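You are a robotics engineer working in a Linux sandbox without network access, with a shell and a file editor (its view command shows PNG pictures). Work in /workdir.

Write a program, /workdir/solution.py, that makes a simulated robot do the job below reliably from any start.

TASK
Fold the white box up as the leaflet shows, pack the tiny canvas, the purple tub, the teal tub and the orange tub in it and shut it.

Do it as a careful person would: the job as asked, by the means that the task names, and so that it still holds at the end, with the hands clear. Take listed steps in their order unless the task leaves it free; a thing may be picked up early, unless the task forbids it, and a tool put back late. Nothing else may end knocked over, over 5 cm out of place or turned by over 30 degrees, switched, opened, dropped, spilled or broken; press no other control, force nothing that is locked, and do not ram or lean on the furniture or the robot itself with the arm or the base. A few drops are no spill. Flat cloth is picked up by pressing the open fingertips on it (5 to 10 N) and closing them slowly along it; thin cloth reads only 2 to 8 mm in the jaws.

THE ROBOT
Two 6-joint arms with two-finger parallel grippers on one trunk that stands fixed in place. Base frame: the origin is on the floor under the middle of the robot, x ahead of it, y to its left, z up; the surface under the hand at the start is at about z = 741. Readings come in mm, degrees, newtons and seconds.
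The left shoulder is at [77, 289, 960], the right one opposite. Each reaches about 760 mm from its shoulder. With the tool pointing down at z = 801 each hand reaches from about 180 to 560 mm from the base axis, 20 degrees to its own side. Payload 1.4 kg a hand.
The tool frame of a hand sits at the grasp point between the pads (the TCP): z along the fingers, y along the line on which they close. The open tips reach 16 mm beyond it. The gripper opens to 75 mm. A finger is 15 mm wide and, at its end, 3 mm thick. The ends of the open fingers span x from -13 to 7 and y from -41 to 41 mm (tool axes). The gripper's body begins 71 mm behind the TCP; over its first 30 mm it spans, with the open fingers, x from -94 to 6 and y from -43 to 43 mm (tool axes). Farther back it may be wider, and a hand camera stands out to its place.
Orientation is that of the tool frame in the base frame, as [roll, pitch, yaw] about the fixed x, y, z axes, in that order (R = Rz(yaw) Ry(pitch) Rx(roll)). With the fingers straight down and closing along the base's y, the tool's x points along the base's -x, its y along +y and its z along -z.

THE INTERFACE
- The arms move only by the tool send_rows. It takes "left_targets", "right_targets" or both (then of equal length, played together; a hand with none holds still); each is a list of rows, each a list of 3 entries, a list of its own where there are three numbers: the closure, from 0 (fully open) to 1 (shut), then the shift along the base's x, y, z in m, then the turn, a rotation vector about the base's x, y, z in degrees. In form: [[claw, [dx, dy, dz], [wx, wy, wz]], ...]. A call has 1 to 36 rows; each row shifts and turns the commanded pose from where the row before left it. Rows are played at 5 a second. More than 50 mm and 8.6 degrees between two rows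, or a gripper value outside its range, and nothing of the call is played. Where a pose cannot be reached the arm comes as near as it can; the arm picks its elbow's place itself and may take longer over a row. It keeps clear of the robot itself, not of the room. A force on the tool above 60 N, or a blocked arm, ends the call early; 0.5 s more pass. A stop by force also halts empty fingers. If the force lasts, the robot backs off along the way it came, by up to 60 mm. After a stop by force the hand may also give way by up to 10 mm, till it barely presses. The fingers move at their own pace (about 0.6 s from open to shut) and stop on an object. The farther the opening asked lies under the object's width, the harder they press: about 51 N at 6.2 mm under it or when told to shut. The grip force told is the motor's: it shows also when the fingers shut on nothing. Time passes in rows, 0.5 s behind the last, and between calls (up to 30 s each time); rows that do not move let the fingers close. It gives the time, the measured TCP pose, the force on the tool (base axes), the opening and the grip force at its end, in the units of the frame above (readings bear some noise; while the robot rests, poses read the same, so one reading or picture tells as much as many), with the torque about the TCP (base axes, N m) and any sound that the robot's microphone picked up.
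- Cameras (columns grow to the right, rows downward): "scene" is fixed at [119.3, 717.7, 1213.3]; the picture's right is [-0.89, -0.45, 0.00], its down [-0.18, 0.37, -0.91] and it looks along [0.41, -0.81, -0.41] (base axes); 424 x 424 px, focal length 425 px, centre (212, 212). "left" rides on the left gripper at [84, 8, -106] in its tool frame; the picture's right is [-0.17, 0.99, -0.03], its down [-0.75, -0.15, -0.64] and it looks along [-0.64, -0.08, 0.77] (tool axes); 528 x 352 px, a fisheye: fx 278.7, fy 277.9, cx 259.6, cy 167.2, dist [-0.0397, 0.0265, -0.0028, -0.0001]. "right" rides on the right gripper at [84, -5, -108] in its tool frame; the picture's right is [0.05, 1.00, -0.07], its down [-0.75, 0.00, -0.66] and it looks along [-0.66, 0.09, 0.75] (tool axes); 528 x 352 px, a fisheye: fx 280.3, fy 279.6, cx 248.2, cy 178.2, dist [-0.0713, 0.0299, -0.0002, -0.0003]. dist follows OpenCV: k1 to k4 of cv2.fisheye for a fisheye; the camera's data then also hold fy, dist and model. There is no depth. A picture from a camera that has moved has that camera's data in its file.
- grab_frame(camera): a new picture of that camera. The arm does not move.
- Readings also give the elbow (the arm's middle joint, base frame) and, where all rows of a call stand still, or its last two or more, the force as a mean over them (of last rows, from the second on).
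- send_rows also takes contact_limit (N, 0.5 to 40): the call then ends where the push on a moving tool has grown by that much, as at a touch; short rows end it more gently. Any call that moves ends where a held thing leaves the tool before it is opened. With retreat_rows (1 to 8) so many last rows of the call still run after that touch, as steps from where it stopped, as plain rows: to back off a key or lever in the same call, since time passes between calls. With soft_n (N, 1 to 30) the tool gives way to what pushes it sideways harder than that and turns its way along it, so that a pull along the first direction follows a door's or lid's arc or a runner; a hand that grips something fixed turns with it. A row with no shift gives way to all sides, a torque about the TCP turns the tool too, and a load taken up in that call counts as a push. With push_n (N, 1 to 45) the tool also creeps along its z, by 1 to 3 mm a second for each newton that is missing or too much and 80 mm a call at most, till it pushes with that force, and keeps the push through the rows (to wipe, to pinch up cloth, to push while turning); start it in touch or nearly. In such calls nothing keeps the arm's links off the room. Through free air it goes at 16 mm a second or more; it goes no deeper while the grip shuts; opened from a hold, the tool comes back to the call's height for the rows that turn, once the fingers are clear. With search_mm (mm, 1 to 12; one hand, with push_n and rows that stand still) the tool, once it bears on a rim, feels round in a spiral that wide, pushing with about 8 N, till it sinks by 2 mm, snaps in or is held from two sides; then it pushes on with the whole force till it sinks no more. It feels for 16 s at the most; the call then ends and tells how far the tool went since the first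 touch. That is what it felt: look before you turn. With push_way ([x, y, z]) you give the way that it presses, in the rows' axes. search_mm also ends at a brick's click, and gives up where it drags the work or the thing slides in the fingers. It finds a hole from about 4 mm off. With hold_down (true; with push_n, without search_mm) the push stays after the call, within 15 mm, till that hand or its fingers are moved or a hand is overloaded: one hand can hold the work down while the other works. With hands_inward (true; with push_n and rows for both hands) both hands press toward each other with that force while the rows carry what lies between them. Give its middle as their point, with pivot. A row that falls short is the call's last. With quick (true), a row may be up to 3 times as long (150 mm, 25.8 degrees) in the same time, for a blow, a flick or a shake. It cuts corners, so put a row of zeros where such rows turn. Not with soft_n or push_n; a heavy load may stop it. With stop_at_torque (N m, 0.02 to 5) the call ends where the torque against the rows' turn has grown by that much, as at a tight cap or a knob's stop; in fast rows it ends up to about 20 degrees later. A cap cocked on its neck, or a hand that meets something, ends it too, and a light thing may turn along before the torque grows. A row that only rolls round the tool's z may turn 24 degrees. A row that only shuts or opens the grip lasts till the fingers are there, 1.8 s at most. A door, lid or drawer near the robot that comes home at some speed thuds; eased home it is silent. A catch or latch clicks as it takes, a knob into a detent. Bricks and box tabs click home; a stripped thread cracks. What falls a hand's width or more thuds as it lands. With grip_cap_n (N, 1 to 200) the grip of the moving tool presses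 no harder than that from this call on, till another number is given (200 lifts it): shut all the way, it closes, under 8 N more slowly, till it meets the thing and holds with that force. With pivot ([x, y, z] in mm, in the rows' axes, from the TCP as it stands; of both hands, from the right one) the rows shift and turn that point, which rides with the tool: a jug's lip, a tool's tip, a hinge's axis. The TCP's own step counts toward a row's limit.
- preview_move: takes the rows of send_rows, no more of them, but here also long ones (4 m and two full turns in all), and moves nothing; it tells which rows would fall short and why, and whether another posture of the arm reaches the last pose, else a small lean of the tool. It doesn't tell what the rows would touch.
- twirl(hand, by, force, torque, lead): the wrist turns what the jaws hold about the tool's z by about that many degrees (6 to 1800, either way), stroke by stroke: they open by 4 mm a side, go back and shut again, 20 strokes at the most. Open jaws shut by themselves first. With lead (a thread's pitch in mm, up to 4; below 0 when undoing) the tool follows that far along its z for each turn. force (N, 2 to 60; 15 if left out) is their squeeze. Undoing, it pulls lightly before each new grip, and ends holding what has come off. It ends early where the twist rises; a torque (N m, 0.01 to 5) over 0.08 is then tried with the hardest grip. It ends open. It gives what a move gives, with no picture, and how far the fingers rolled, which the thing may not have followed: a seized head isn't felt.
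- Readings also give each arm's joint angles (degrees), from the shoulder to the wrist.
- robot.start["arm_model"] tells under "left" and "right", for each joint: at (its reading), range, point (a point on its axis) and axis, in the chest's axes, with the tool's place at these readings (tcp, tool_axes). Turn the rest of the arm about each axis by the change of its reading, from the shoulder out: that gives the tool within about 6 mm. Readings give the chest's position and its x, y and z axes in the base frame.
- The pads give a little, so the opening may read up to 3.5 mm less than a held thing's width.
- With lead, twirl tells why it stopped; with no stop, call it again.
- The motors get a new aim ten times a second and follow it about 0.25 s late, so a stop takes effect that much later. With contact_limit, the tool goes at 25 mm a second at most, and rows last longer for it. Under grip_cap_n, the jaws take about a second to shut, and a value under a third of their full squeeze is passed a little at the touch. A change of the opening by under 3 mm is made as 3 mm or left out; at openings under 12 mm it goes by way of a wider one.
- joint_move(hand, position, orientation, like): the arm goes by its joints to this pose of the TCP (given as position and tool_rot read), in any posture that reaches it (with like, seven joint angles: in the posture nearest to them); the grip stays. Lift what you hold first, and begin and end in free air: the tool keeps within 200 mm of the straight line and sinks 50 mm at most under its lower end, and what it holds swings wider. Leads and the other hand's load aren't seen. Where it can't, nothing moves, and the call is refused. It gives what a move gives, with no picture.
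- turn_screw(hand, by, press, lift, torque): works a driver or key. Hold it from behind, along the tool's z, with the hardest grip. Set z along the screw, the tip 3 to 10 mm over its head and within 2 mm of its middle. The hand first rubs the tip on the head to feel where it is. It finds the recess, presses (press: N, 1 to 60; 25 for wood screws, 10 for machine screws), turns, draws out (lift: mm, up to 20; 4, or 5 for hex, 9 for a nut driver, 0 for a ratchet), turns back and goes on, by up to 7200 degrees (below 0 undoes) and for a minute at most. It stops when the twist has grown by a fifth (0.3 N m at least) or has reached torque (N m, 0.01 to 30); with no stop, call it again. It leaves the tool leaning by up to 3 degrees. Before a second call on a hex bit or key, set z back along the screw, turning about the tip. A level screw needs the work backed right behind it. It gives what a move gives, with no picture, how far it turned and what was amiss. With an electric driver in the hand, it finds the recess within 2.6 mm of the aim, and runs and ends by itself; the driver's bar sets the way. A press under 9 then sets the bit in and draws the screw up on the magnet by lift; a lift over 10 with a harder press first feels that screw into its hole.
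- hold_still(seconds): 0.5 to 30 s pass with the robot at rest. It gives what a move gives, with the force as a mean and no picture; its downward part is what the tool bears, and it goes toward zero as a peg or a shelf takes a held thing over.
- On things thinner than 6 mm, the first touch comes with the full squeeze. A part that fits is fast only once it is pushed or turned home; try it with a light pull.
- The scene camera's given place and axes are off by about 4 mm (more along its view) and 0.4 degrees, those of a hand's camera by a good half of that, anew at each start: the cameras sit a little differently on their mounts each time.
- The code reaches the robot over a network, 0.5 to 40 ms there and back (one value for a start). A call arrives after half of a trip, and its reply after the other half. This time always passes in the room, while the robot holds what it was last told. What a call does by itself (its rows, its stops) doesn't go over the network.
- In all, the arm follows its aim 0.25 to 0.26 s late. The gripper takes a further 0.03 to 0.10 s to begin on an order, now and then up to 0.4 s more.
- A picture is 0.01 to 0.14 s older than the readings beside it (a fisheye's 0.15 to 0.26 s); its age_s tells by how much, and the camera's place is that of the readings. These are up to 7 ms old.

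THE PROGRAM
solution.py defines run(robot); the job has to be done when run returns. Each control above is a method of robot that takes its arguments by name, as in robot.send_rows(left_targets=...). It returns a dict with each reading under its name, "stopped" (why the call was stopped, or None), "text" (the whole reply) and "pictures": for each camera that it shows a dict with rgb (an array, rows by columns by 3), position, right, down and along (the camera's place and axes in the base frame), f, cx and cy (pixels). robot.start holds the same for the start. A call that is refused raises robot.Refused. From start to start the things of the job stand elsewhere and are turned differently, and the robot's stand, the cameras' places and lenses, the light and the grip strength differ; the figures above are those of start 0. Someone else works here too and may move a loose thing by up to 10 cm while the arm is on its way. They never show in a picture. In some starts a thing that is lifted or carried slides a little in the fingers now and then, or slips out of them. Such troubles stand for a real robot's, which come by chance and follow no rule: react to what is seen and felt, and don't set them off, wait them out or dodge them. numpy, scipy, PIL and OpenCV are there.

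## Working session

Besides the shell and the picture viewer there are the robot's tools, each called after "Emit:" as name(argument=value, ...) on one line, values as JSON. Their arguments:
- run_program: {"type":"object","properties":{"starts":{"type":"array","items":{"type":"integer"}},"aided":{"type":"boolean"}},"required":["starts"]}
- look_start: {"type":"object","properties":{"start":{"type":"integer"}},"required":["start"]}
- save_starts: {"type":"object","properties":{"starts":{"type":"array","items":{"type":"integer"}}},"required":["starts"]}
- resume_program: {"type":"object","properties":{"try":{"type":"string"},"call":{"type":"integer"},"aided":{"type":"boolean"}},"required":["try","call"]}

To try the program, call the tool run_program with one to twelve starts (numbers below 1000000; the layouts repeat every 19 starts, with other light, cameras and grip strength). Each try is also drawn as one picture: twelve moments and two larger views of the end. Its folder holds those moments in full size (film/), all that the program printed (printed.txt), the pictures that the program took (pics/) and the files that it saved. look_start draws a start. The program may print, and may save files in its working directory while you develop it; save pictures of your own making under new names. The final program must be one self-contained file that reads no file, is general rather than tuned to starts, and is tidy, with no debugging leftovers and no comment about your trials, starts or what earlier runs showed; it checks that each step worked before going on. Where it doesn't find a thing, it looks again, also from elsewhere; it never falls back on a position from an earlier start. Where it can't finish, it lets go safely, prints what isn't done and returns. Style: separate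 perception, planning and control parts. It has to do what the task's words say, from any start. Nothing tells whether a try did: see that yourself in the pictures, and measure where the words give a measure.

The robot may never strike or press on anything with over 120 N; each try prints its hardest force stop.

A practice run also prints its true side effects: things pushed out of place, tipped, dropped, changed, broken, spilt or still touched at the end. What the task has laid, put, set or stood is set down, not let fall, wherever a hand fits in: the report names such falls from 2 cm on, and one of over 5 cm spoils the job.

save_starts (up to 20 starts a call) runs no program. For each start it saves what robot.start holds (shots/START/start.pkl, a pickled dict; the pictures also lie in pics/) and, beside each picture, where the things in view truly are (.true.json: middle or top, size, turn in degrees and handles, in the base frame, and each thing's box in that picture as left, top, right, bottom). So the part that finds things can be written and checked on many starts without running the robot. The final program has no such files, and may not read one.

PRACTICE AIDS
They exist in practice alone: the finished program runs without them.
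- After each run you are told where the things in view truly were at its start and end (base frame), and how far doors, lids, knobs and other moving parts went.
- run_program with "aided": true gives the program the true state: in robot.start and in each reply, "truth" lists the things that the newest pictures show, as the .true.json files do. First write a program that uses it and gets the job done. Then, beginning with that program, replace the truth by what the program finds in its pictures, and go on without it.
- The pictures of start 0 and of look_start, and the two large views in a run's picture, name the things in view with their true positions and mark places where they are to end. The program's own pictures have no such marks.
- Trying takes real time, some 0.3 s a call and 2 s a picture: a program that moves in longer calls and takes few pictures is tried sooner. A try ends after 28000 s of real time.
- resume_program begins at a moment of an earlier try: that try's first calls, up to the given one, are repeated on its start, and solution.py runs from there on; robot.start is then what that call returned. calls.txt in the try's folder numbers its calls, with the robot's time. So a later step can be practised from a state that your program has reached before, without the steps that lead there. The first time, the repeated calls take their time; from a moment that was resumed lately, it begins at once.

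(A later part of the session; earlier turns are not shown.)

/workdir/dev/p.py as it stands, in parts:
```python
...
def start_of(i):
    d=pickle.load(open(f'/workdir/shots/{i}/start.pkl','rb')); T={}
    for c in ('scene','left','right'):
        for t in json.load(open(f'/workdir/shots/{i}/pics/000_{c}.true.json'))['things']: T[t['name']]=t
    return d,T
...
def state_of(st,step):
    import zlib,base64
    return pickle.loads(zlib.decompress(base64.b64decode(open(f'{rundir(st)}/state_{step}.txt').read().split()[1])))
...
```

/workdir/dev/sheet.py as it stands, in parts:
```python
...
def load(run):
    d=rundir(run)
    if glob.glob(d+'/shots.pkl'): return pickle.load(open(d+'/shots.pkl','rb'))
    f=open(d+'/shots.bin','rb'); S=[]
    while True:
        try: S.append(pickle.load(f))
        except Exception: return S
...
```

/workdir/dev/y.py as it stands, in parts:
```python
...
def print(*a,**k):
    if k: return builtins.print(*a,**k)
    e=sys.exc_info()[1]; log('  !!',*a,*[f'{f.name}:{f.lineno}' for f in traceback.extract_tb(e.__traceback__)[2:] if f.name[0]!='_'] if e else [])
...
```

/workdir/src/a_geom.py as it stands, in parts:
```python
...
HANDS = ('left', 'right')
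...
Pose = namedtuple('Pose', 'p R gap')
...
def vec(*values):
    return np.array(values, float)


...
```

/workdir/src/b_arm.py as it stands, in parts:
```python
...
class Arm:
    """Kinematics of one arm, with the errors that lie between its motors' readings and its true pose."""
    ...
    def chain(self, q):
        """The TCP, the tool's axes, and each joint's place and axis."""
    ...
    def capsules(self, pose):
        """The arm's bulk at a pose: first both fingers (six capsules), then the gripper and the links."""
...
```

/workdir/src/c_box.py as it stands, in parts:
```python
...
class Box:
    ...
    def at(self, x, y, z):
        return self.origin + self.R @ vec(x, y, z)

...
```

```bash
cd /workdir/dev && grep -E "^#(64|65|66|67|68|414|415|416|423|470) " ../runs/081_start40/trace.txt | uniq | cut -c1-200; grep -E "^#(186|194|195|216|228) " ../runs/081_start54/trace.txt | uniq | cut -c1-200; grep -n "/T" n.py y.py | cut -c1-400; sed -n '66,69p' ../runs/081_start40/calls.txt | cut -c1-400
```

```text
#64 k23 land:1771 l -150.6,4.4,-1.4 -80.2,4.4,0.6 g67.4/68 f0 F-2,0,26 q25,16,0,142,17,92,-59/T1,-7,0
#65 k23 catch:1784 l -144.2,4.3,-1.3 -82.8,4.2,0.4 g58.4/44 f21 F-1,0,26 q25,17,0,142,17,93,-59/T1,-7,0
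#67 k23 crease:1827 l -109.6,-5.3,42.0 -77.7,-1.6,3.7 g47.0/48 f0 F-16,2,33 q12,60,0,81,82,76,-75/T0,-12,4
#67 k23 crease:1827 r -81.7,-243.3,182.5 -158.8,-231.8,182.3 g75.0/75 f0 F1,1,-1 q48,16,0,93,47,74,-39/T0,0,0
#67 k23 crease:1827 l -109.6,-5.3,42.0 -77.7,-1.6,3.7 g47.0/48 f0 F-16,2,33 q12,60,0,81,82,76,-75/T0,-12,4
#68 k23 crease:1828 l -112.6,-10.2,47.7 -75.2,-1.8,4.2 g55.0/68 f0 F-2,1,2 q12,59,0,81,83,76,-70/T1,-2,0
#414 k125 land:1771 r -76.4,-227.9,-1.8 -140.0,-227.9,-3.3 g60.7/61 f0 F-5,2,29 q46,20,0,137,18,92,-44/T0,-8,1
#415 k125 catch:1784 r -77.0,-228.3,-1.3 -130.3,-228.4,-3.7 g50.4/37 f23 F-2,2,27 q45,20,0,137,18,92,-44/T-1,-6,0
#416 k125 crease:1827 r -77.5,-225.9,1.8 -106.4,-225.5,39.0 g44.1/40 f11 F-16,-9,27 q29,61,0,80,82,70,-71/T9,-6,3
#423 k128 crease:1827 r -50.7,-221.3,1.6 -63.7,-219.2,15.2 g16.0/9 f0 F1,2,1 q27,64,0,73,83,72,-64/T-2,-1,-1
#470 k146 crease:1827 l -27.5,30.8,179.1 50.5,27.9,179.0 g75.0/75 f0 F-1,1,0 q29,15,0,95,54,70,-61/T0,0,0
#470 k146 crease:1827 r 65.1,-228.8,-0.8 58.4,-229.2,-9.1 g7.6/9 f0 F-18,1,51 q40,41,0,141,-48,119,-65/T1,1,1
#186 k53 crease:1827 l -119.3,-7.3,46.0 -88.5,-6.7,5.1 g48.2/46 f10 F-5,0,28 q35,65,0,71,81,51,-60/T1,-1,0
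#194 k56 crease:1827 l -106.5,-7.4,40.0 -69.0,-7.6,2.0 g50.4/52 f0 F-4,0,21 q35,60,0,75,75,54,-58/T0,-1,0
#194 k56 crease:1827 r 35.9,-241.2,181.5 -41.7,-240.3,181.6 g74.6/75 f0 F0,0,0 q15,10,0,103,61,66,-69/T0,0,0
#194 k56 crease:1827 l -106.5,-7.4,40.0 -69.0,-7.6,2.0 g50.4/52 f0 F-4,0,21 q35,60,0,75,75,54,-58/T0,-1,0
#195 k56 crease:1828 l -114.7,-8.9,53.2 -68.8,-8.4,4.3 g64.0/75 f0 F2,-1,2 q35,60,0,74,78,52,-58/T-1,0,0
#216 k62 crease:1827 l -76.3,38.9,16.2 -62.9,39.1,3.8 g15.2/15 f0 F2,-2,28 q28,61,0,76,74,60,-64/T1,2,0
#228 k68 crease:1827 l 59.3,-7.5,6.4 77.9,-7.6,26.7 g24.6/17 f1 F0,0,3 q45,38,0,130,-35,109,-56/T0,0,0
y.py:109:            print(line,'q'+I(H.reading[h+'_joint angles'])+'/T'+I(np.array(H.reading[h+'_torque'])*10),file=open('trace.txt','a'))
66 137.7 s send_rows
67 140.0 s send_rows
68 140.8 s send_rows
69 142.1 s send_rows
```

```bash
cd /workdir/dev && cat py; cat > /tmp/a.py <<'E'
import glob,re,numpy as np
rows=[]
for f in sorted(glob.glob('../runs/08[01]_*/trace.txt')+glob.glob('../runs/07[29]_*/trace.txt')):
    for l in open(f):
        w=l.split()
        if len(w)<10 or not w[9].startswith('q'): continue
        q=[int(x) for x in w[9][1:].split('/')[0].split(',')]; F=[int(x) for x in w[8][1:].split(',')]
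        T=w[9].split('/')[1] if '/' in w[9] else ''
        if q[4]>=78 and F[2]>12: rows.append((q[4],f.split('/')[2],w[0],w[2],w[3],q[4:],F,T))
for r in sorted(set(map(str,rows)))[-60:]: print(r)
E
python3 /tmp/a.py | cut -c1-120
```

```text
#!/bin/bash
# py: run stdin with p.py preloaded
cd /workdir/dev; (echo "exec(open('/workdir/dev/p.py').read())"; cat) > _tmp$$.py; python3 _tmp$$.py "$@"; rm _tmp$$.py
(80, '079_start50', '#423', 'crease:1797', 'r', [80, 131, 42], [1, -1, 29], '')
(80, '079_start56', '#196', 'crease:1797', 'l', [80, 55, -58], [3, -2, 32], '')
(80, '081_start51', '#485', 'crease:1827', 'r', [80, 73, -76], [0, 0, 24], 'T0,-4,0')
(80, '081_start53', '#230', 'crease:1827', 'l', [80, 49, -60], [-1, -1, 24], 'T0,2,0')
(80, '081_start53', '#523', 'crease:1827', 'r', [80, 56, -76], [-3, -1, 29], 'T2,-2,0')
(80, '081_start57', '#197', 'crease:1827', 'l', [80, 42, -66], [0, 0, 24], 'T-1,-2,0')
(80, '081_start64', '#407', 'crease:1827', 'r', [80, 71, -64], [4, 3, 35], 'T3,-8,1')
(81, '072_start25', '#735', 'settle:495', 'l', [81, 90, -56], [1, -1, 18], '')
(81, '072_start25', '#736', 'settle:495', 'l', [81, 90, -56], [1, 0, 20], '')
(81, '072_start26', '#179', 'crease:1770', 'l', [81, 46, -68], [-9, -1, 15], '')
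(81, '072_start27', '#447', 'crease:1770', 'r', [81, 135, 46], [3, -3, 21], '')
(81, '072_start35', '#414', 'crease:1770', 'r', [81, 130, 58], [-4, -5, 17], '')
(81, '072_start36', '#397', 'crease:1770', 'r', [81, 130, 46], [-1, -6, 18], '')
(81, '079_start43', '#622', 'crease:1797', 'r', [81, 65, -74], [-6, -3, 15], '')
(81, '079_start52', '#181', 'crease:1797', 'l', [81, 55, -66], [-4, 0, 21], '')
(81, '079_start52', '#443', 'crease:1797', 'r', [81, 57, -80], [-3, 0, 20], '')
(81, '081_start54', '#186', 'crease:1827', 'l', [81, 51, -60], [-5, 0, 28], 'T1,-1,0')
(81, '081_start57', '#433', 'crease:1827', 'r', [81, 63, -75], [-7, -2, 19], 'T0,0,0')
(81, '081_start59', '#593', 'crease:1827', 'r', [81, 70, -69], [-9, -4, 19], 'T0,1,1')
(82, '072_start25', '#734', 'settle:495', 'l', [82, 90, -56], [-4, 4, 15], '')
(82, '072_start30', '#470', 'crease:1770', 'r', [82, 53, -78], [-9, 0, 14], '')
(82, '072_start31', '#185', 'crease:1770', 'l', [82, 54, -59], [-3, 0, 20], '')
(82, '072_start34', '#453', 'crease:1770', 'r', [82, 138, 47], [0, -2, 21], '')
(82, '079_start40', '#430', 'crease:1797', 'r', [82, 70, -70], [-27, -16, 46], '')
(82, '079_start42', '#414', 'crease:1797', 'r', [82, 52, -76], [-8, 2, 16], '')
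(82, '079_start43', '#199', 'crease:1797', 'l', [82, 58, -63], [-6, 2, 18], '')
(82, '079_start56', '#179', 'crease:1797', 'l', [82, 51, -59], [2, -1, 23], '')
(82, '081_start40', '#416', 'crease:1827', 'r', [82, 70, -71], [-16, -9, 27], 'T9,-6,3')
(82, '081_start40', '#67', 'crease:1827', 'l', [82, 76, -75], [-16, 2, 33], 'T0,-12,4')
(82, '081_start43', '#469', 'crease:1827', 'r', [82, 61, -74], [-8, -2, 23], 'T0,0,-1')
(82, '081_start53', '#468', 'crease:1827', 'r', [82, 135, 50], [3, -2, 29], 'T1,5,-1')
(82, '081_start58', '#453', 'crease:1827', 'r', [82, 67, -71], [1, 2, 22], 'T-1,0,1')
(83, '072_start20', '#395', 'crease:1770', 'r', [83, 68, -72], [-1, 1, 20], '')
(83, '072_start33', '#448', 'crease:1770', 'r', [83, 56, -82], [-2, 0, 17], '')
(83, '072_start35', '#442', 'crease:1770', 'r', [83, 64, -64], [-7, 0, 17], '')
(83, '079_start40', '#443', 'let_go:2065', 'r', [83, 72, -60], [-8, -3, 14], '')
(83, '079_start42', '#174', 'crease:1797', 'l', [83, 47, -62], [-1, -1, 22], '')
(83, '079_start49', '#157', 'crease:1797', 'l', [83, 53, -62], [-10, 0, 16], '')
(83, '079_start55', '#419', 'crease:1797', 'r', [83, 61, -77], [-3, 1, 16], '')
(83, '081_start40', '#428', 'let_go:2108', 'r', [83, 72, -62], [-10, -3, 16], 'T5,-11,2')
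(83, '081_start40', '#69', 'let_go:2106', 'l', [83, 76, -68], [-10, -1, 17], 'T-1,-12,0')
(83, '081_start40', '#70', 'let_go:2108', 'l', [83, 75, -68], [-10, 0, 18], 'T0,-13,1')
(83, '081_start45', '#138', 'crease:1827', 'l', [83, 48, -71], [-7, 0, 17], 'T0,1,0')
(83, '081_start45', '#391', 'crease:1827', 'r', [83, 134, 47], [4, 2, 29], 'T1,-1,-1')
(83, '081_start51', '#450', 'crease:1827', 'r', [83, 137, 40], [0, -2, 24], 'T0,0,-1')
(83, '081_start51', '#477', 'crease:1827', 'r', [83, 72, -77], [1, 1, 26], 'T0,-3,0')
(83, '081_start58', '#187', 'crease:1827', 'l', [83, 55, -55], [-4, 1, 22], 'T1,-1,0')
(83, '081_start64', '#151', 'crease:1827', 'l', [83, 47, -71], [-2, -1, 18], 'T0,1,0')
(83, '081_start64', '#380', 'crease:1827', 'r', [83, 133, 48], [0, 1, 26], 'T1,-1,-1')
(83, '081_start64', '#388', 'crease:1827', 'r', [83, 129, 47], [0, 2, 29], 'T3,-1,0')
(84, '072_start33', '#182', 'crease:1770', 'l', [84, 52, -61], [-7, 0, 18], '')
(84, '072_start35', '#181', 'crease:1770', 'l', [84, 51, -60], [-8, 2, 18], '')
(84, '079_start49', '#393', 'crease:1797', 'r', [84, 60, -77], [-3, 1, 14], '')
(84, '079_start50', '#452', 'crease:1797', 'r', [84, 54, -81], [-2, -1, 18], '')
(84, '079_start56', '#480', 'crease:1797', 'r', [84, 69, -70], [3, 2, 28], '')
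(84, '081_start51', '#208', 'crease:1827', 'l', [84, 50, -64], [-2, -1, 24], 'T0,-1,0')
(85, '072_start26', '#396', 'crease:1770', 'r', [85, 134, 47], [-4, -2, 24], '')
(85, '079_start52', '#435', 'crease:1797', 'r', [85, 55, -81], [-6, -2, 16], '')
(88, '081_start53', '#160', 'crease:1827', 'r', [88, 51, -54], [-3, 1, 30], 'T1,-2,0')
(90, '072_start34', '#162', 'crease:1770', 'r', [90, 51, -54], [-5, -1, 20], '')
```

```bash
cd /workdir && cat src/g_plan.py; cd dev; ./py <<'E'
for run,hand,q,bad in (('40#67','left',(12,60,81,82,76,-75),1),('40#416','right',(29,61,80,82,70,-71),1),('40#423','right',(27,64,73,83,72,-64),1),('54#186','left',(35,65,71,81,51,-60),0),('54#194','left',(35,60,75,75,54,-58),0)):
    arm=Arm(hand,(0,0,960)); p,R,at,axes=arm.chain(np.array(q,float))
    c=arm.capsules(Pose(p,R,47))
    low=np.minimum(c[:,2],c[:,5])-c[:,6]
    tipz=min((p+R@vec(0,s*25,16))[2] for s in (1,-1))
    print(run,bad,np.round(p),np.round(low[6:]-tipz), 'pitch',q[1]+q[2]+q[3]-180, np.round(at[4]),np.round(at[3]))
E
grep -E "^#(485|477) " ../runs/081_start51/trace.txt | cut -c1-150;grep -E "^#(407) " ../runs/081_start64/trace.txt | cut -c1-150; grep -E "^#(453) " ../runs/081_start58/trace.txt | cut -c1-150
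```

```text
# ======================================================================================== planning

MAST = 110.0  # a hand stays ahead of the robot's mast


def capsule_gap(a, b):
    return (segment_distance(a[:, None, :3], a[:, None, 3:6], b[:, :3], b[:, 3:6]) - a[:, None, 6] - b[:, 6]).min()


def body_gap(capsules):
    points = np.linspace(capsules[:, :3], capsules[:, 3:6], 5)
    height = np.maximum(np.maximum(BODY[1] - points[..., 2], points[..., 2] - BODY[2]), 0)
    return (np.hypot(np.maximum(points[..., 0] - BODY[0], 0), height) - capsules[:, 6]).min()


def point_gap(capsules, points):
    along, to = capsules[:, 3:6] - capsules[:, :3], points[:, None] - capsules[:, :3]
    part = np.clip((to * along).sum(-1) / ((along * along).sum(-1) + 1e-9), 0, 1)
    return (norm(to - part[..., None] * along) - capsules[:, 6]).min(initial=99.0)


def lowest(capsules):
    return (np.minimum(capsules[:, 2], capsules[:, 5]) - capsules[:, 6]).min()


class Space:
    """The room that one hand has, between the robot itself, the table and what stands on it."""

    def __init__(self, hands, hand, obstacles, level, load=None, alone=False):
        self.arm, self.obstacles, self.level, self.load = hands.arms[hand], obstacles, level, load
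        other = hands.arms[OTHER[hand]]
        poses = [rest_pose(other, level)] if alone else [hands.aim(OTHER[hand]), hands.pose(OTHER[hand])]
        self.other = np.vstack([other.own_bulk(pose) for pose in poses])
        self.shoulder = np.r_[self.arm.base[:2], 900, self.arm.base[:2], 1030, 72][None]

    def freedom(self, pose):
        """How far a pose is from the joints' limits, the robot's body and its other arm; below 0 it can't be had."""
        asked = Pose(*self.arm.nominal(pose.p, pose.R, 2), pose.gap)
        capsules = self.arm.capsules(asked)
        return min(capsule_gap(capsules, self.other) - 5, capsule_gap(capsules[:12], self.shoulder), body_gap(capsules) - 3,
                   (self.arm.margin(asked.p, asked.R) - 1) * 10)

    def clearance(self, pose):
        """How far the arm, without its fingers, stays from the things on the table."""
        return point_gap(self.arm.capsules(pose)[6:], self.obstacles)

    def fit(self, pose):
        """The room for a hand at work, whose fingers may come close to things."""
        return min(self.freedom(pose), point_gap(self.arm.capsules(pose)[:6], self.obstacles) + 2, self.clearance(pose) - 4)

    def room(self, pose):
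        """The room for a hand on its way, with what it holds."""
        capsules = self.arm.capsules(pose)
        load = [np.r_[np.tile(pose.p + pose.R @ self.load[:3], 2), self.load[3]]] if self.load is not None else []
        return min(self.freedom(pose), point_gap(np.vstack([capsules, *load]), self.obstacles) - 12, lowest(capsules) - self.level - 12,
                   capsules[:12, [0, 3]].min() - MAST)

    def joint_way(self, start, goal):
        first, last = self.arm.joints(start.p, start.R), self.arm.joints(goal.p, goal.R)
        count = int(max(norm(goal.p - start.p) / 35, abs(last - first).max() / 7, norm(turn_of(goal.R @ start.R.T)) / 7)) + 1
        return [Pose(*self.arm.chain(q)[:2], goal.gap) for q in np.linspace(first, last, count + 1)[1:]]

    def way(self, start, goal):
        """Poses that lead up, across and down to the goal, and how much room they leave."""
        chance, arm, best = np.random.default_rng(0), self.arm, (None, -np.inf)
        for attempt in range(100):
            if attempt < 4:
                heights = [max(start.p[2], goal.p[2]) + 25 * attempt] * 2 if attempt else [start.p[2], goal.p[2]]
            else:
                heights = self.level + chance.uniform(85, 130 + 2 * attempt, 2)
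            up, over = (arm.raised(pose, z - pose.p[2]) if z > pose.p[2] else pose for pose, z in zip((start, goal), heights))
            stops = []
            if attempt > 7 and attempt % 4:
                aside = chance.normal(size=(2, 3)) * [50, 60, 20] + vec(-15, 110 * arm.side, 15)
                stops = [shifted(pose, shift) for pose, shift in zip([[up], [over], [up, over]][attempt % 4 - 1], aside)]
            elif attempt > 7:
                q = (arm.joints(up.p, up.R) + arm.joints(over.p, over.R)) / 2 + chance.normal([-15, -10, 0, 0, 0, 0], [15, 12, 12, 15, 15, 30])
                stops = [Pose(*arm.chain(np.clip(q, arm.LIMITS[:, 0] + 6, arm.LIMITS[:, 1] - 6))[:2], goal.gap)]
            if any(arm.margin(pose.p, pose.R) < 4 for pose in stops):
                continue
            way = [up]
            for pose in stops + [over]:
                way += self.joint_way(way[-1], pose)
            room = min(self.freedom(pose) for pose in between(start, up, 25) + between(goal, over, 25))
            for pose in way + [up._replace(gap=goal.gap)]:
                room = min(room, self.room(pose)) if room > best[1] else room
            if room > best[1]:
                best = way + [goal], room
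            if room > 0:
                break
        return best


def rest_pose(arm, level):
    return Pose(vec(340, 380 * arm.side, level + 170), tool(-20 * arm.side, 15), OPEN)


def roomiest(rate, options, enough):
    """The first option that rates well enough, or else the best one; with its rating."""
    best = None, -np.inf
    for option in options:
        best = max(best, (option, rate(option)), key=lambda pair: pair[1])
        if best[1] >= enough:
            break
    return best


def watch_poses(target, heading, distance):
    """Poses from which the hand's camera has a point in view, just in front of the fingertips."""
    for turn, lean, more in product((0, 20, -20, 45, -45), (25, 12, 35), (0, 70, -50)):
        R = tool(heading + turn, lean)
        yield Pose(target - R @ (vec(84, 0, -107) + vec(-0.5, 0, 0.866) * (distance + more)), R, OPEN)
40#67 1 [328. 244. 767.] [ 52.  83.  46.  64.  98.  98.  62. 106. 145. 306.] pitch 43 [450. 217. 885.] [500. 207. 939.]
40#416 1 [ 291. -151.  766.] [ 82.  50.  43.  63.  94.  96.  59. 103. 142. 303.] pitch 43 [ 411. -105.  881.] [455. -81. 935.]
40#423 1 [ 318. -153.  763.] [ 79.  49.  47.  63. 106.  99.  65. 109. 148. 297.] pitch 40 [ 435. -109.  881.] [477. -87. 937.]
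54#186 0 [278.  56. 769.] [ 46.  80.  36.  61.  74.  92.  59. 104. 142. 288.] pitch 37 [411.  54. 878.] [447.  29. 937.]
54#194 0 [291.  56. 773.] [ 54.  85.  46.  70.  80. 108.  80. 126. 161. 304.] pitch 30 [410.  55. 897.] [440.  34. 961.]
#477 k141 crease:1827 r -82.0,-222.8,3.9 -117.2,-222.6,38.6 g46.4/41 f10 F1,1,26 q27,60,0,81,83,72,-77/T0,-3,0
#485 k144 crease:1827 r -58.5,-223.8,3.4 -99.5,-223.6,37.6 g50.4/50 f0 F0,0,24 q26,58,0,81,80,73,-76/T0,-4,0
#407 k124 crease:1827 r -86.5,-225.2,3.8 -124.4,-224.1,37.9 g48.0/42 f9 F4,3,35 q29,55,0,88,80,71,-64/T3,-8,1
#453 k131 crease:1827 r -82.3,-223.9,5.0 -113.6,-223.2,40.9 g44.6/41 f7 F1,2,22 q28,58,0,84,82,67,-71/T-1,0,1
```

```bash
cd /workdir/dev; cat p.py | head -60; head -c 600 ../runs/081_start40/state_fold_sides.txt
```

```text
import glob,pickle,time,sys,json
for _f in sorted(glob.glob('/workdir/src/[a-z]_*.py')): exec(compile(open(_f).read(),_f,'exec'))
from sheet import load,tile,rundir
np.set_printoptions(precision=1,suppress=True,linewidth=220)
def hands_for(o,errors=None,sent=None):
    class R: start=o
    H=Hands(R)
    if sent: H.sent={h:Pose(*sent[h]) for h in HANDS}
    for h in errors or ():
        if h=='scene': H.scene_errors=errors[h]
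        else: H.arms[h].errors=errors[h]
    return H
def view_of(s,errors=None): return View(s['cam'],s['pic'],hands_for(s['o'],errors or s.get('extra'),s.get('sent')))
def short(n): return ''.join(w[0] for w in n.split()) if ' ' in n else n
def draw(v,box,k=1.5):
    im=cv2.resize(v.rgb[:,:,::-1],None,fx=k,fy=k,interpolation=cv2.INTER_CUBIC); e=Edges(v,box,2); o,t=e.found()
    for uv,w in zip(e.uv,t/e.weight): cv2.circle(im,tuple(((uv+.5)*k*16-8).astype(int)),16,(0,200,0) if w>.4 else (0,0,255),-1,cv2.LINE_AA,4)
    return im if v.name=='scene' else im[::-1,::-1].copy()
def start_of(i):
    d=pickle.load(open(f'/workdir/shots/{i}/start.pkl','rb')); T={}
    for c in ('scene','left','right'):
        for t in json.load(open(f'/workdir/shots/{i}/pics/000_{c}.true.json'))['things']: T[t['name']]=t
    return d,T
ALL=(0,1,2,4,5,7,9,10,13,15,16,17)
def surveyed(st):
    D=pickle.load(open(f'/tmp/sv{st}.pkl','rb')); b=Box(*D['box']); tb=Box(*D['true'][:2]); V=[view_of(s,D['E']) for s in D['S']]
    return V,b,D['T'],lambda p:b.at(*tb.local(vec(*p)))
def state_of(st,step):
    import zlib,base64
    return pickle.loads(zlib.decompress(base64.b64decode(open(f'{rundir(st)}/state_{step}.txt').read().split()[1])))
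def unaided_views(st,ref,ks,errors):
    """views of an unaided run, with mounts and errors from an aided run of the same start"""
    from PIL import Image
    f=open(rundir(ref)+'/shots.bin','rb'); S=[pickle.load(f) for _ in range(2)]; M={s['cam']:view_of(s).mount for s in S}; o=dict(S[0]['o']); P=[]
    for k in ks:
        j=glob.glob(f'{rundir(st)}/pics/{k:03d}_*.json')[0]; c=j.split('_')[-1][:-5]; p=json.load(open(j)); p['rgb']=np.array(Image.open(j[:-4]+'png').convert('RGB')); P.append((c,p))
        if c in M:
            R=np.c_[p['right'],p['down'],p['along']]@M[c][1].T; o[c+'_tool_rot']=Rotation.from_matrix(R).as_euler('xyz',degrees=True); o[c+'_position']=vec(*p['position'])-R@M[c][0]
    H=hands_for(o,errors); return [View(c,p,H) for c,p in P],H
125 eJztnH98k/W1x9NRELCw7qXDXzjrL9YNJnWi425onhdlLa7BS2o0WOzaJE1J29DUNpUfohYG9AcB2fVxMnUTveim0zum6HXqXeIPHNv0DlGnos46nQNBC/6Y6AV30+T5nqff8zzHFki+rXref5jwycnJOZ9+83xAfWjLva56tCPFlXphLLclGmzSY6NrI+Gaqpa6mmCLHstp1MuujI0INjdHmlv0VFU4WBvVY+MaW+c3LTqjKhBpDp4xvzUcrfM1N/sW6bG8quZgINLYEm1uDUT1a/XY8FSlHjuisSZdcq1e5lihF+f49Xa9XC8syykbt0IPjY4Nr4kuagr2vuVLtVP1zo70q8NiOdP0Cy644Af/SpL6R5kjqvs7izeOeGbrk+Na3ozXFCd275r7snPT8vCpHx+zzdn+jfDTO3/wZa3rowl/vOrXIxL/vMfz/K6uj5zb1/xm5tpvHKf9eIL+s+jVB5y7g9cW/77rw/hLk7+1eV35a85r3pr83Kbj3opf0XXubacs73aO9F0+8d0P3nReOX6846p5e52juyPfq6jfE7/+lQcfDcT3xjf/5t7wW1cdmdg/7pNdH7661/nT
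```

```bash
cd /workdir/dev; ./py <<'E'
for s in (40,51,53,54,58,64,45):
    st=state_of(f'81:{s}','fold_sides')
    E=[x for x in (st.values() if isinstance(st,dict) else st) if isinstance(x,dict) and 'left' in x]
    for h in HANDS: print(s,h,[np.round(e[h][:13],1) for e in E if isinstance(e[h],np.ndarray)])
d=load('81:40')[0]['o']; print(d.keys())
d,T=start_of(0); print([j['range'] for j in d['arm_model']['left']['joints']] if 'joints' in d['arm_model']['left'] else d['arm_model']['left'])
E
```

```text
40 left [array([-0.7,  0.4,  0.3,  3.9, -2.8,  1.6,  6.3,  1.8, -1.5,  0.5, -0.8,  0.5,  0.7])]
40 right [array([-0.8,  0.8,  0.3,  3.7, -1.4, -0.9,  0.8, -0.9,  0.3, -0.1, -1.1,  0.6,  0.7])]
51 left [array([ 0.7,  0.9, -0.4,  0. ,  3.6, -2.8,  8.2, -1.6, -2. , -0.4, -0.9,  0.7,  1. ])]
51 right [array([ 0.1,  0.1, -0.1, -3.7, -1.2,  6.2, -7.6, -0.1,  3.9, -0.6, -0.3,  0.5,  0.7])]
53 left [array([-0.6,  1.2, -0.9,  0.2, -1.7,  3.3,  1.3,  3.6, -5. ,  0.1, -1.2,  0.7,  0.9])]
53 right [array([-0.9,  1. ,  0.1, -2.3, -3.5, -0.9, -5.6, -2. ,  1.4, -0.4, -1.1,  0.4,  0.7])]
54 left [array([ 0. ,  0.6, -0.2,  2.3,  1.6, -2.8,  6.9, -3.4, -4.4, -0.1, -0.8,  0.6,  0.9])]
54 right [array([ 0.2,  0.7,  0.4, -1.3, -0.1, -4.4, -4.8,  4.8,  1.7, -0.1, -1. ,  0.5,  0.8])]
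58 left [array([-1. ,  1. ,  0.1, -2.2, -3.4, -4.6, -3.4,  1. , -2.2,  0.2, -1.2,  0.6,  0.9])]
58 right [array([ 0.4,  0.8,  0.2, -0.7,  1.3,  0.8,  1.6,  1.5, -1.5, -0. , -0.8,  0.6,  1. ])]
64 left [array([-0.7,  0.6, -0. , -0.4, -2.2,  5.9, 10. ,  3.1, -2.6,  0.1, -0.8,  0.7,  1.1])]
64 right [array([  0.4,  -0.2,   0.4,  -6.5,  -0.6,  -2.8, -10. ,  -3.1,   2.6,  -0.5,  -0.4,   0.5,   0.7])]
45 left [array([-0.6,  0.9, -0.8,  0.1, -2.2,  6. ,  9.6,  3.9, -3.7,  0.2, -0.2,  0.4,  1. ])]
45 right [array([ 0.3, -0.3,  1.5, -7.5, -0.8, -3. , -9.7, -3.9,  3.7, -0.3, -0. ,  0.4,  0.8])]
dict_keys(['stopped', 't', 'left_position', 'left_tool_rot', 'left_contact_force', 'left_torque', 'left_finger_gap', 'left_grip_force', 'left_joint angles', 'left_elbow', 'right_position', 'right_tool_rot', 'right_contact_force', 'right_torque', 'right_finger_gap', 'right_grip_force', 'right_joint angles', 'right_elbow', 'chest position', 'chest axes', 'arm_model'])
{'at': [31.63, 16.85, 0.0, 84.17, 78.9, 90.11, 31.5], 'range': [[-148.0, 173.0], [-88.0, 118.0], [0.0, 0.0], [2.0, 175.0], [-88.0, 88.0], [2.0, 178.0], [-118.0, 118.0]], 'point': [[60.0, 300.0, -40.9], [77.0, 289.5, 0.0], [77.0, 289.5, 0.0], [142.2, 249.3, 252.7], [356.7, 117.2, 264.7], [390.4, 96.5, 190.8], [356.9, 117.2, 155.4]], 'axis': [[0.0, 0.0, -1.0], [0.5245, 0.8514, 0.0], [0.0, 0.0, 0.0], [0.5245, 0.8514, 0.0], [0.5245, 0.8514, 0.0], [0.8514, -0.5245, 0.0014], [-0.0022, -0.0009, 1.0]], 'slides': [False, False, False, False, False, False, False], 'tcp': [313.2, 117.4, 24.3], 'tool_axes': [[-1.0, 0.0023, -0.0022], [0.0023, 1.0, 0.0009], [0.0022, 0.0009, -1.0]]}
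```

```bash
cd /workdir/dev; ./L 81 41 | grep -E "^fold_(back_ears|front_ears)" | cut -c1-1500; ./tr 81 41 270 330 | grep press_side | cut -c1-100; ./tr 81 41 436 460 | cut -c1-100
```

```text
fold_back_ears #326 t589 | s90 377,60/0 e2,2 | s93 376,60/0 e1,2 fs=88 fbe=84 | s96 376,60/0 e0,1 fs=88 fbe=89 | s99 376,60/-0 e0,1 ns=90 nbe=90 
fold_front_ears #372 t668 | s102 376,60/-0 e1,2 | * top l -35 0 48 | s105 376,60/-0 e0,1 | s108 376,60/-0 e0,0 inner=12 | s111 376,60/-0 e0,1 fs=89 ffe=86 | s114 374,60/0 e0,0 ns=91 nfe=86 
#286 press_side l 48,35,24 g0.0/0 f37 F1,0,4 
#287 press_side l 48,35,23 g0.0/0 f37 F2,1,5 
#288 press_side l 47,35,22 g0.0/0 f37 F1,1,5 
#289 press_side l 47,35,21 g0.0/0 f37 F1,1,6 
#290 press_side l 47,35,20 g0.0/0 f37 F3,-1,8 
#291 press_side l 47,35,20 g0.0/0 f37 F2,0,6 
#292 press_side l 107,32,41 g0.0/0 f37 F-2,2,0 
#294 press_side l 71,32,79 148,32,91 g75.1/75 f0 F-1,1,0 
#301 press_side l -47,24,25 g0.0/0 f39 F-3,0,4 
#302 press_side l -47,23,24 g0.0/0 f39 F-1,1,4 
#303 press_side l -48,23,23 g0.0/0 f40 F-1,1,5 
#304 press_side l -48,23,23 g0.0/0 f39 F0,1,5 
#305 press_side l -50,23,21 g0.0/0 f39 F0,0,5 
#306 press_side l -52,23,20 g0.0/0 f39 F-1,-1,4 
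#307 press_side l -53,23,19 g0.0/0 f39 F-2,0,6 
#308 press_side l -54,23,19 g0.0/0 f40 F-2,1,7 
#309 press_side l -55,23,18 g0.0/0 f39 F-1,0,7 
#310 press_side l -56,23,17 g0.0/0 f40 F0,0,7 
#311 press_side l -57,23,16 g0.0/0 f39 F-2,1,9 
#312 press_side l -57,23,15 g0.0/0 f39 F-1,0,8 
#313 press_side l -59,23,14 g0.0/0 f40 F0,0,10 
#314 press_side l -60,22,13 g0.0/0 f39 F0,-1,7 
#315 press_side l -62,22,12 g0.0/0 f39 F-1,2,8 
#316 press_side l -62,22,12 g0.0/0 f39 F-1,0,8 
#317 press_side l -64,21,11 g0.0/0 f40 F0,1,8 
#318 press_side l -63,22,10 g0.0/0 f39 F-1,1,9 
#319 press_side l -64,21,9 g0.0/0 f40 F0,1,8 
#320 press_side l -108,25,40 g0.0/0 f39 F1,-1,0 
#322 press_side l -143,24,79 -66,24,90 g74.7/75 f0 F0,0,0 
#436 push_along l -50,143,56 g0.0/0 f40 F0,2,-1 
#437 push_along l -49,110,77 g0.0/0 f40 F-1,2,-1 
#438 push_along l -50,80,83 -49,110,69 g30.0/30 f0 F0,0,0 
#439 push_along l -50,57,79 -49,113,64 g54.8/55 f0 F0,2,1 
#440 push_along l -50,53,74 -50,111,69 g54.8/55 f0 F-1,2,2 
#441 push_along l -50,51,69 -50,108,69 g54.8/55 f0 F-1,1,3 
#442 push_along l -50,50,65 -50,108,65 g54.8/55 f0 F-1,1,3 
#443 push_along l -50,49,59 -50,107,59 g55.1/55 f0 F0,0,3 
#444 push_along l -50,49,51 -51,102,52 g50.0/50 f0 F0,1,3 
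#445 push_along l -51,51,45 -51,99,46 g45.1/45 f0 F-1,1,2 
#446 push_along l -52,53,39 -52,92,39 g35.9/36 f0 F0,0,2 
#447 push_along l -51,55,33 -51,84,33 g26.3/26 f0 F0,0,2 
#449 fold_front l -51,67,30 -51,82,29 g12.2/13 f6 F0,-1,2 
#449 fold_front r -11,-36,-0 g0.0/0 f36 F-1,0,21 
#449 fold_front l -51,67,30 -51,82,29 g12.2/13 f6 F0,-1,2 
#450 fold_front l -51,67,30 -51,82,29 g11.8/0 f5 F-1,-1,1 
#451 fold_front l -55,71,24 -55,83,24 g9.2/0 f7 F0,-1,19 
#452 fold_front l -57,73,23 -57,85,23 g9.2/0 f5 F-2,-3,27 
#453 fold_front l -60,74,20 -60,86,20 g8.9/0 f4 F0,-3,30 
#454 fold_front l -61,75,20 -61,86,20 g7.8/0 f30 F3,-2,39 
#458 fold_front l -62,76,19 -61,87,19 g7.8/0 f28 F-5,-1,47 
#459 fold_front l -53,73,25 -53,82,25 g5.9/0 f20 F0,-3,0 
#460 fold_front l -51,56,28 -51,99,27 g40.0/40 f0 F1,-1,-1 
```

```bash
cd /workdir/dev; python3 sheet.py 81:41 "[117,118,120,121,122,123]" 1.0; grep -E "^#(44[0-9]|45[0-9]) " ../runs/081_start51/trace.txt | grep -c . ; ./tr 81 51 0 999 | grep -E "push_along l|fold_front l" | cut -c1-90 | tail -16
```

```text
13
#418 push_along l -50,52,47 -50,100,48 g45.0/45 f0 F1,0,2 
#419 push_along l -50,54,42 -50,93,42 g35.9/36 f0 F1,-1,2 
#420 push_along l -50,57,36 -50,86,36 g26.0/26 f0 F0,0,2 
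#422 fold_front l -50,67,32 -50,83,32 g13.1/13 f1 F4,-3,3 
#422 fold_front l -50,67,32 -50,83,32 g13.1/13 f1 F4,-3,3 
#423 fold_front l -51,72,32 -51,82,32 g6.5/0 f21 F3,-2,4 
#424 fold_front l -56,73,28 -56,82,28 g6.3/0 f7 F8,-1,19 
#425 fold_front l -58,73,24 -58,82,24 g6.3/0 f7 F5,-2,24 
#426 fold_front l -59,74,21 -59,84,21 g6.5/0 f9 F0,0,28 
#427 fold_front l -60,75,19 -60,84,19 g6.5/0 f9 F-1,0,35 click click 
#428 fold_front l -51,73,27 -51,83,27 g6.5/0 f8 F-2,-2,-1 
#429 fold_front l -49,57,29 -49,101,29 g40.5/40 f0 F0,0,-2 
#653 push_along l -34,52,114 28,53,114 g59.7/60 f0 F-1,2,1 
#654 push_along l -35,57,95 27,57,95 g59.7/60 f0 F0,1,0 
#655 push_along l -35,61,77 27,61,77 g59.7/60 f0 F0,1,1 
#656 push_along l -34,66,63 27,66,63 g59.7/60 f0 F2,2,-1 
```

View /workdir/v/s.png

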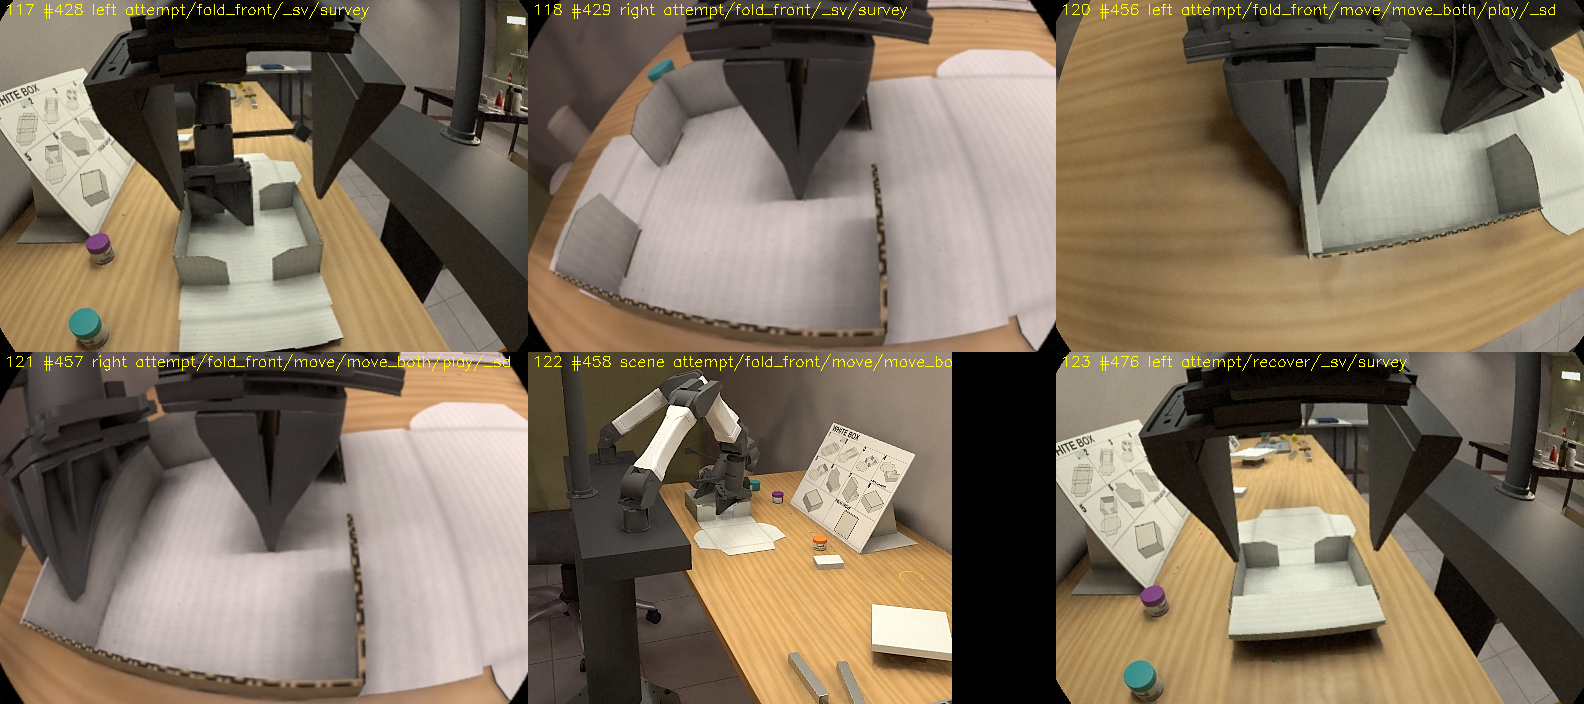

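```bash
cd /workdir/dev; grep -l "did not click" ../runs/0[5-8]*/log.txt ../runs/078*/printed.txt; cat > /tmp/a.py <<'E'
import glob
for f in sorted(glob.glob('../runs/07[29]_*/trace.txt')+glob.glob('../runs/08*/trace.txt')):
    o=[]
    for l in open(f):
        w=l.split()
        if len(w)>8 and w[2].startswith('fold_front:') and w[3]=='l' and w[6].endswith('/0') and w[6].startswith('g'):
            s=f"{float(w[4].split(',')[2]):.0f}:{w[6][1:-2]}{w[7]}F{w[8].split(',')[-1]}"+'*'*l.count('click')
            if s not in o: o.append(s)
    print(f.split('/')[2][:3],f.split('/')[2][9:],*o[:7])
E
python3 /tmp/a.py
```

```text
../runs/081_start41/log.txt
072 20 33:8.4f5F4 30:6.2f9F23 25:6.5f6F25** 28:6.5f6F-1
072 25 34:10.1f10F4 29:6.1f8F18 28:5.9f8F26 25:6.3f10F28 22:6.3f10F34** 28:6.3f11F-5
072 26 28:6.0f7F1 24:6.0f7F20 21:6.4f9F27** 24:6.4f9F0
072 27 31:9.6f6F3 26:6.0f8F21 24:6.3f11F28 21:6.3f10F29** 27:6.3f10F-4
072 30 30:9.4f4F3 25:6.0f6F21 22:6.2f7F28 19:6.4f8F30 18:6.4f8F38** 25:6.4f8F1
072 31 32:5.9f22F4 26:6.4f8F18 24:6.2f6F26 20:6.6f8F29** 25:6.4f8F-6
072 32 37:5.9f10F4 29:5.9f10F14 28:5.9f9F23 25:6.5f7F28** 30:6.5f7F0
072 33 30:9.4f5F3 24:6.0f7F23 21:6.5f9F28** 24:6.5f9F-3
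072 34 31:9.6f6F3 25:6.1f8F21 22:6.5f9F28 19:6.6f5F30** 25:6.8f6F-3
072 35 30:9.9f4F2 24:5.9f8F19 22:6.3f9F27 18:6.3f10F29** 25:6.3f10F1
072 36 30:5.9f9F2 25:5.9f9F20 23:5.9f8F28 20:6.2f10F30 18:6.4f6F35** 24:6.4f5F0
072 37 31:9.9f6F3 26:6.1f7F18 24:6.1f8F27 20:6.5f9F29** 25:6.5f9F-4
079 40 27:6.1f8F2 24:6.1f9F21 21:6.3f10F28 18:6.3f10F33 17:6.5f5F42** 24:6.5f5F0
079 41
079 42 29:9.6f4F1 24:6.0f6F20 22:6.5f8F27 18:6.5f8F29** 24:6.5f7F-6
079 43 32:9.0f6F3 24:5.9f8F21 22:6.5f6F24** 25:6.5f6F-5
079 45
079 49 32:8.1f6F4 24:5.8f9F18 22:5.8f8F27 20:6.1f9F30 18:6.4f5F36** 25:6.4f5F-7
079 50 33:5.9f10F4 26:6.3f5F19 23:6.6f6F25** 26:6.6f6F-4
079 52 29:6.2f7F2 24:6.2f8F20 20:6.7f4F27** 25:6.7f4F1
079 55 30:7.5f5F2 24:6.1f8F20 22:6.5f10F27 18:6.5f10F29** 23:6.5f10F-6
079 56 32:9.9f8F5 26:6.1f7F18 24:6.1f7F27 21:6.3f9F29** 26:6.3f9F-4
080 41
081 40 26:6.1f8F1 23:6.1f8F24 20:6.1f9F29 18:6.3f11F36 16:6.5f6F42** 24:6.5f5F1
081 41 30:11.8f5F1 25:9.2f7F19 24:9.2f5F27 21:8.9f4F30 20:7.8f30F39 20:7.8f28F47 26:5.9f20F0
081 43 32:9.0f7F3 25:5.9f9F19 21:6.5f7F26** 26:6.5f6F-6
081 45 29:5.9f6F2 23:5.9f7F21 20:6.3f9F27** 23:6.3f8F-1
081 48
081 51 32:6.5f21F4 28:6.3f7F19 25:6.3f7F24 21:6.5f9F28 19:6.5f9F35** 27:6.5f8F-1
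081 53 32:9.9f6F2 25:6.1f7F19 23:6.5f10F24** 27:6.5f10F-1
081 54 29:6.8f4F1 23:6.0f8F20 20:6.4f9F25** 23:6.4f9F0
081 57 30:6.1f9F3 28:6.1f10F23 23:6.8f5F26** 25:6.5f4F-3
081 58 30:6.0f10F3 28:6.0f11F25 24:6.2f10F29 21:6.4f7F31** 26:6.4f6F-4
081 59 24:5.9f9F1 21:5.9f9F24 17:6.2f11F29 15:6.3f10F34** 22:6.4f8F1
081 64 29:10.6f4F2 25:6.1f6F22 22:6.4f9F28 19:6.4f8F33** 25:6.4f9F0
```

```bash
cd /workdir/dev; ./L 81 59 | grep -E "^fold_(sides|back_ears|front_ears)" | sed -E 's/ e-?[0-3],-?[0-3]( |$)/\1/g; s/ +/ /g' | cut -c1-1500; ./tr 81 59 0 999 | grep press_side | awk '{printf "%s %s; ", $4, $7}' | cut -c1-1500
```

```text
fold_sides #117 t228 | * ns l 0 12 48 | s47 365,63/0 | s50 364,63/0 ns=73 | * fs l 0 0 56 | s53 364,63/0 | !! fold sides: the edge of the far side could not be caught crease:1818 catch:1797 | SEARCHBOX | s56 334,67/4 | * fs l 45 0 56 | s59 334,67/4 | !! HARD #185 k59 -4,3,44 -1,0,-1 | !! HARD #188 k62 -4,3,44 -1,0,-1 | s68 337,68/4 fs=17 | s71 323,67/3 fs=33 | s74 323,67/3 fs=80 | s77 324,67/3 | draw l fs 370,65 lean 0,0,4 room50 | s80 360,66/-0 fs=80 | s83 360,66/-0 | @140 | @145 | @148 | @150 | @154 | s86 360,66/-0 fs=95 ffe=-36(+7) fbe=-36(+12) | @144 | @147 | @149 | @151 | @153 | s89 360,66/-0 fbe=-36(+11) ns=93 nfe=-27(+26) nbe=-28 
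fold_back_ears #281 t497 | s92 360,66/-0 fbe=-36(+11) nfe=-27(+25) | s95 347,71/-6 fs=84 fbe=78 nfe=-27(+26) | s98 342,70/-8 fs=85 fbe=83 nfe=-27(+26) | s101 340,70/-9 fs=87 fbe=84 nfe=-27(+26) | s104 339,70/-9 fs=88 fbe=86 nfe=-27(+26) | !! fold back ears: the far back ear does not stay folded in fold_ear:1908 | SEARCHBOX | s107 339,71/-9 | s110 339,71/-9 | draw l fs 370,65 lean 0,0,0 room119 | s113 369,64/-0 fs=89 | s116 369,64/-0 | s119 363,65/-2 fs=87 fbe=88 | s122 363,63/-2 ns=90 nbe=89 
fold_front_ears #401 t697 | s125 363,63/-2 | * top l -35 0 48 | s128 363,63/-2 | catch8 | s131 363,63/-2 inner=12(-3) | s134 363,63/-2 inner=19(-3) | s137 355,63/2 fs=85 ffe=77 | s140 355,63/2 fs=85 ffe=84 | s143 351,64/3 e-5,2 ns=91(-7) nfe=87 
54,28,20 F0,1,8; 52,28,18 F1,0,12; 51,28,16 F2,0,11; 51,29,15 F2,0,10; 50,28,13 F3,1,10; 49,28,10 F4,1,7; 107,24,34 F-3,2,0; 69,24,73 f0; -52,26,21 F-3,-2,14; -51,25,19 F-2,-1,11; -50,24,18 F0,-2,10; -49,24,17 F-1,-1,9; -49,24,15 F1,-1,7; -50,23,15 F0,-1,6; -108,28,34 F2,-1,0; -145,27,72 f0; 
```

```bash
cd /workdir/dev; for s in 43 53 45; do ./L 81 $s | grep -E "^(shut|raise_back)" | sed -E 's/ +/ /g' | cut -c1-1700; done
```

```text
raise_back #530 t896 | s166 382,70/1 e0,-1 | s169 380,67/1 e0,2 back=33 lid=-2 
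shut #649 t1068 | s186 378,68/0 e0,-1 | s189 378,68/0 e0,3 back=90 lid=54 fbe=90(-6) | s192 378,70/1 e1,1 back=90 lid=80 flap=59(+31) fbe=90(-6) | !! shut: the lid does not stay shut | SEARCHBOX | s197 378,71/1 e0,-2 | s200 378,71/1 e0,4 | s203 378,71/1 e-1,4 back=89(-3) lid=60(+3) flap=46(+12) | s206 377,76/1 e0,1 back=90 lid=79 flap=59(+31) | !! shut: the lid does not stay shut | SEARCHBOX | s211 377,77/1 e0,-11 fw=92(-30) | s214 377,77/1 e1,1 fw=92(-30) | s217 377,77/1 e-2,-5 back=86 lid=64 flap=46(+12) | s220 375,81/2 e0,2 back=88(-3) lid=94 
raise_back #587 t982 | s184 383,67/-1 e0,0 | s187 380,65/-0 e-1,2 back=33 lid=-6 
shut #699 t1148 | s204 380,66/-0 e1,2 | s207 379,71/2 e0,3 back=90 lid=50 | s210 379,75/2 e0,2 back=90 lid=80 flap=47(+43) fbe=90(-6) | !! shut: the lid does not stay shut | SEARCHBOX | s215 379,82/2 e-1,-1 fw=91(-21) nw=89(-7) | s218 379,82/2 e0,2 fw=91(-20) nw=89(-7) | s221 379,81/2 e-1,-2 back=87 lid=62 flap=48(+11) | s224 379,82/2 e0,1 back=88 lid=93 
raise_back #467 t860 | s152 361,83/-3 e1,1 | draw l fs 380,65 lean 0,0,0 room109 | s155 380,62/-0 e0,-2 | s158 380,62/-0 e1,0 | s161 377,63/-0 e0,0 back=33(-4) lid=-7(+6) 
shut #602 t1064 | s178 378,62/-0 e2,2 lid=-7(+7) flap=46(+10) | SEARCHBOX | lost 181 | !! shut: the box is not where it was tuck_flap:2060 lid_lag:2056 survey:1508 | SEARCHBOX | s184 377,75/0 e1,1 fw=91(+9) nbe=91(-6) | s187 377,75/0 e2,2 fw=91(+9) nbe=90(-6) | SEARCHBOX | s190 377,75/0 e2,2 back=90 lid=61 | s193 378,83/0 e0,1 back=89 lid=93 flap=47(+43) 
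```

```bash
cd /workdir/dev; for s in 43 53 51; do echo == $s; ./tr 81 $s 0 1100 | awk '/reach_under_lid/{c++} c==1' | grep -E "tuck_flap|push_along|lid_lag|approach|settle" | sed -n '11,32p' | awk '{print $1,$2,$3,$4,$5,$(NF)}' | cut -c1-90; done
```

```text
== 43
#669 push_along r 1,-88,42 0,-48,81 F0,-2,1
#670 lid_lag l -30,126,57 32,126,58 F-1,-1,0
#671 push_along r 0,-83,38 0,-43,77 F-1,-1,2
#675 tuck_flap l -30,64,122 33,64,122 F1,1,0
#676 approach l -30,59,118 32,59,119 F0,3,2
#677 settle l -30,57,116 32,57,117 F1,2,1
#678 settle l -30,57,118 32,57,119 F0,2,0
#679 push_along r -0,-78,36 -0,-38,75 F-1,-3,2
#679 push_along l -31,62,112 31,62,112 F-1,2,2
#680 push_along r -0,-80,34 -0,-35,68 F0,-3,0
#680 push_along l -33,69,93 30,69,93 F0,1,1
#681 push_along r -0,-81,36 -0,-33,65 F-2,-4,1
#681 push_along l -33,72,74 30,73,74 F-1,3,1
#682 push_along r 0,-80,37 -0,-33,60 F0,-2,0
#682 push_along l -32,75,62 30,75,62 F0,3,1
#683 lid_lag l -29,128,57 33,128,57 F0,0,-1
#684 push_along r 0,-77,40 0,-28,61 F-1,-2,1
#688 push_along r 1,-79,38 0,-30,57 F-1,-1,2
#689 push_along r 0,-78,38 0,-31,55 F0,-2,6
#711 approach l -29,84,45 33,84,45 F3,1,-2
#712 settle l -30,89,43 32,89,43 F0,0,0
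== 53
#719 push_along r 0,-85,42 0,-45,81 F-2,-2,1
#720 lid_lag l -32,126,58 30,126,58 F-1,-1,1
#721 push_along r 0,-80,40 0,-40,80 F-2,-1,2
#725 tuck_flap l -33,56,136 29,56,136 F0,0,1
#726 approach l -33,51,132 29,51,132 F0,2,2
#727 settle l -32,52,128 30,52,128 F-2,2,1
#728 settle l -31,53,130 31,53,129 F-2,1,0
#729 push_along r 0,-77,35 0,-37,74 F-2,-3,4
#729 push_along l -30,64,110 32,64,110 F-1,3,1
#730 push_along r 0,-77,31 0,-33,65 F0,-3,1
#730 push_along l -29,70,90 33,70,90 F0,2,1
#731 push_along r 1,-78,31 1,-30,61 F-1,-3,0
#731 push_along l -29,72,73 33,72,73 F-2,1,1
#732 push_along r 1,-77,32 1,-30,57 F3,0,1
#732 push_along l -29,72,64 33,73,64 F-1,2,2
#733 lid_lag l -32,129,58 30,128,58 F0,0,0
#734 push_along r 1,-75,40 1,-26,61 F-3,-2,0
#738 push_along r 1,-79,37 1,-30,56 F-2,-1,2
#739 push_along r 0,-78,38 0,-31,55 F0,-2,6
#761 approach l -33,83,45 29,83,45 F0,0,0
#762 settle l -30,86,43 32,85,43 F0,0,0
== 51
#644 push_along r -0,-88,45 0,-48,83 F-2,-2,0
#645 lid_lag l -32,127,58 30,126,59 F-1,-1,1
#646 push_along r -0,-83,41 -0,-43,80 F-1,-1,2
#650 tuck_flap l -34,57,124 27,57,124 F2,2,0
#651 approach l -35,53,122 27,53,122 F1,2,-1
#652 settle l -33,48,123 29,48,123 F-1,2,0
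#653 push_along r -0,-82,41 -0,-42,81 F1,-1,3
#653 push_along l -34,52,114 28,53,114 F-1,2,1
#654 push_along r -0,-81,39 -0,-39,75 F1,-2,3
#654 push_along l -35,57,95 27,57,95 F0,1,0
#655 push_along r 0,-82,39 -0,-36,70 F1,-2,3
#655 push_along l -35,61,77 27,61,77 F0,1,1
#656 push_along r -0,-83,37 -0,-37,64 F0,-2,4
#656 push_along l -34,66,63 27,66,63 F2,2,-1
#657 lid_lag l -35,123,56 27,123,56 F-1,0,0
#658 push_along r -0,-84,37 -0,-36,60 F0,0,2
#662 push_along r -2,-88,34 -2,-39,54 F0,1,1
#663 push_along r -1,-87,36 -1,-39,53 F2,0,1
```

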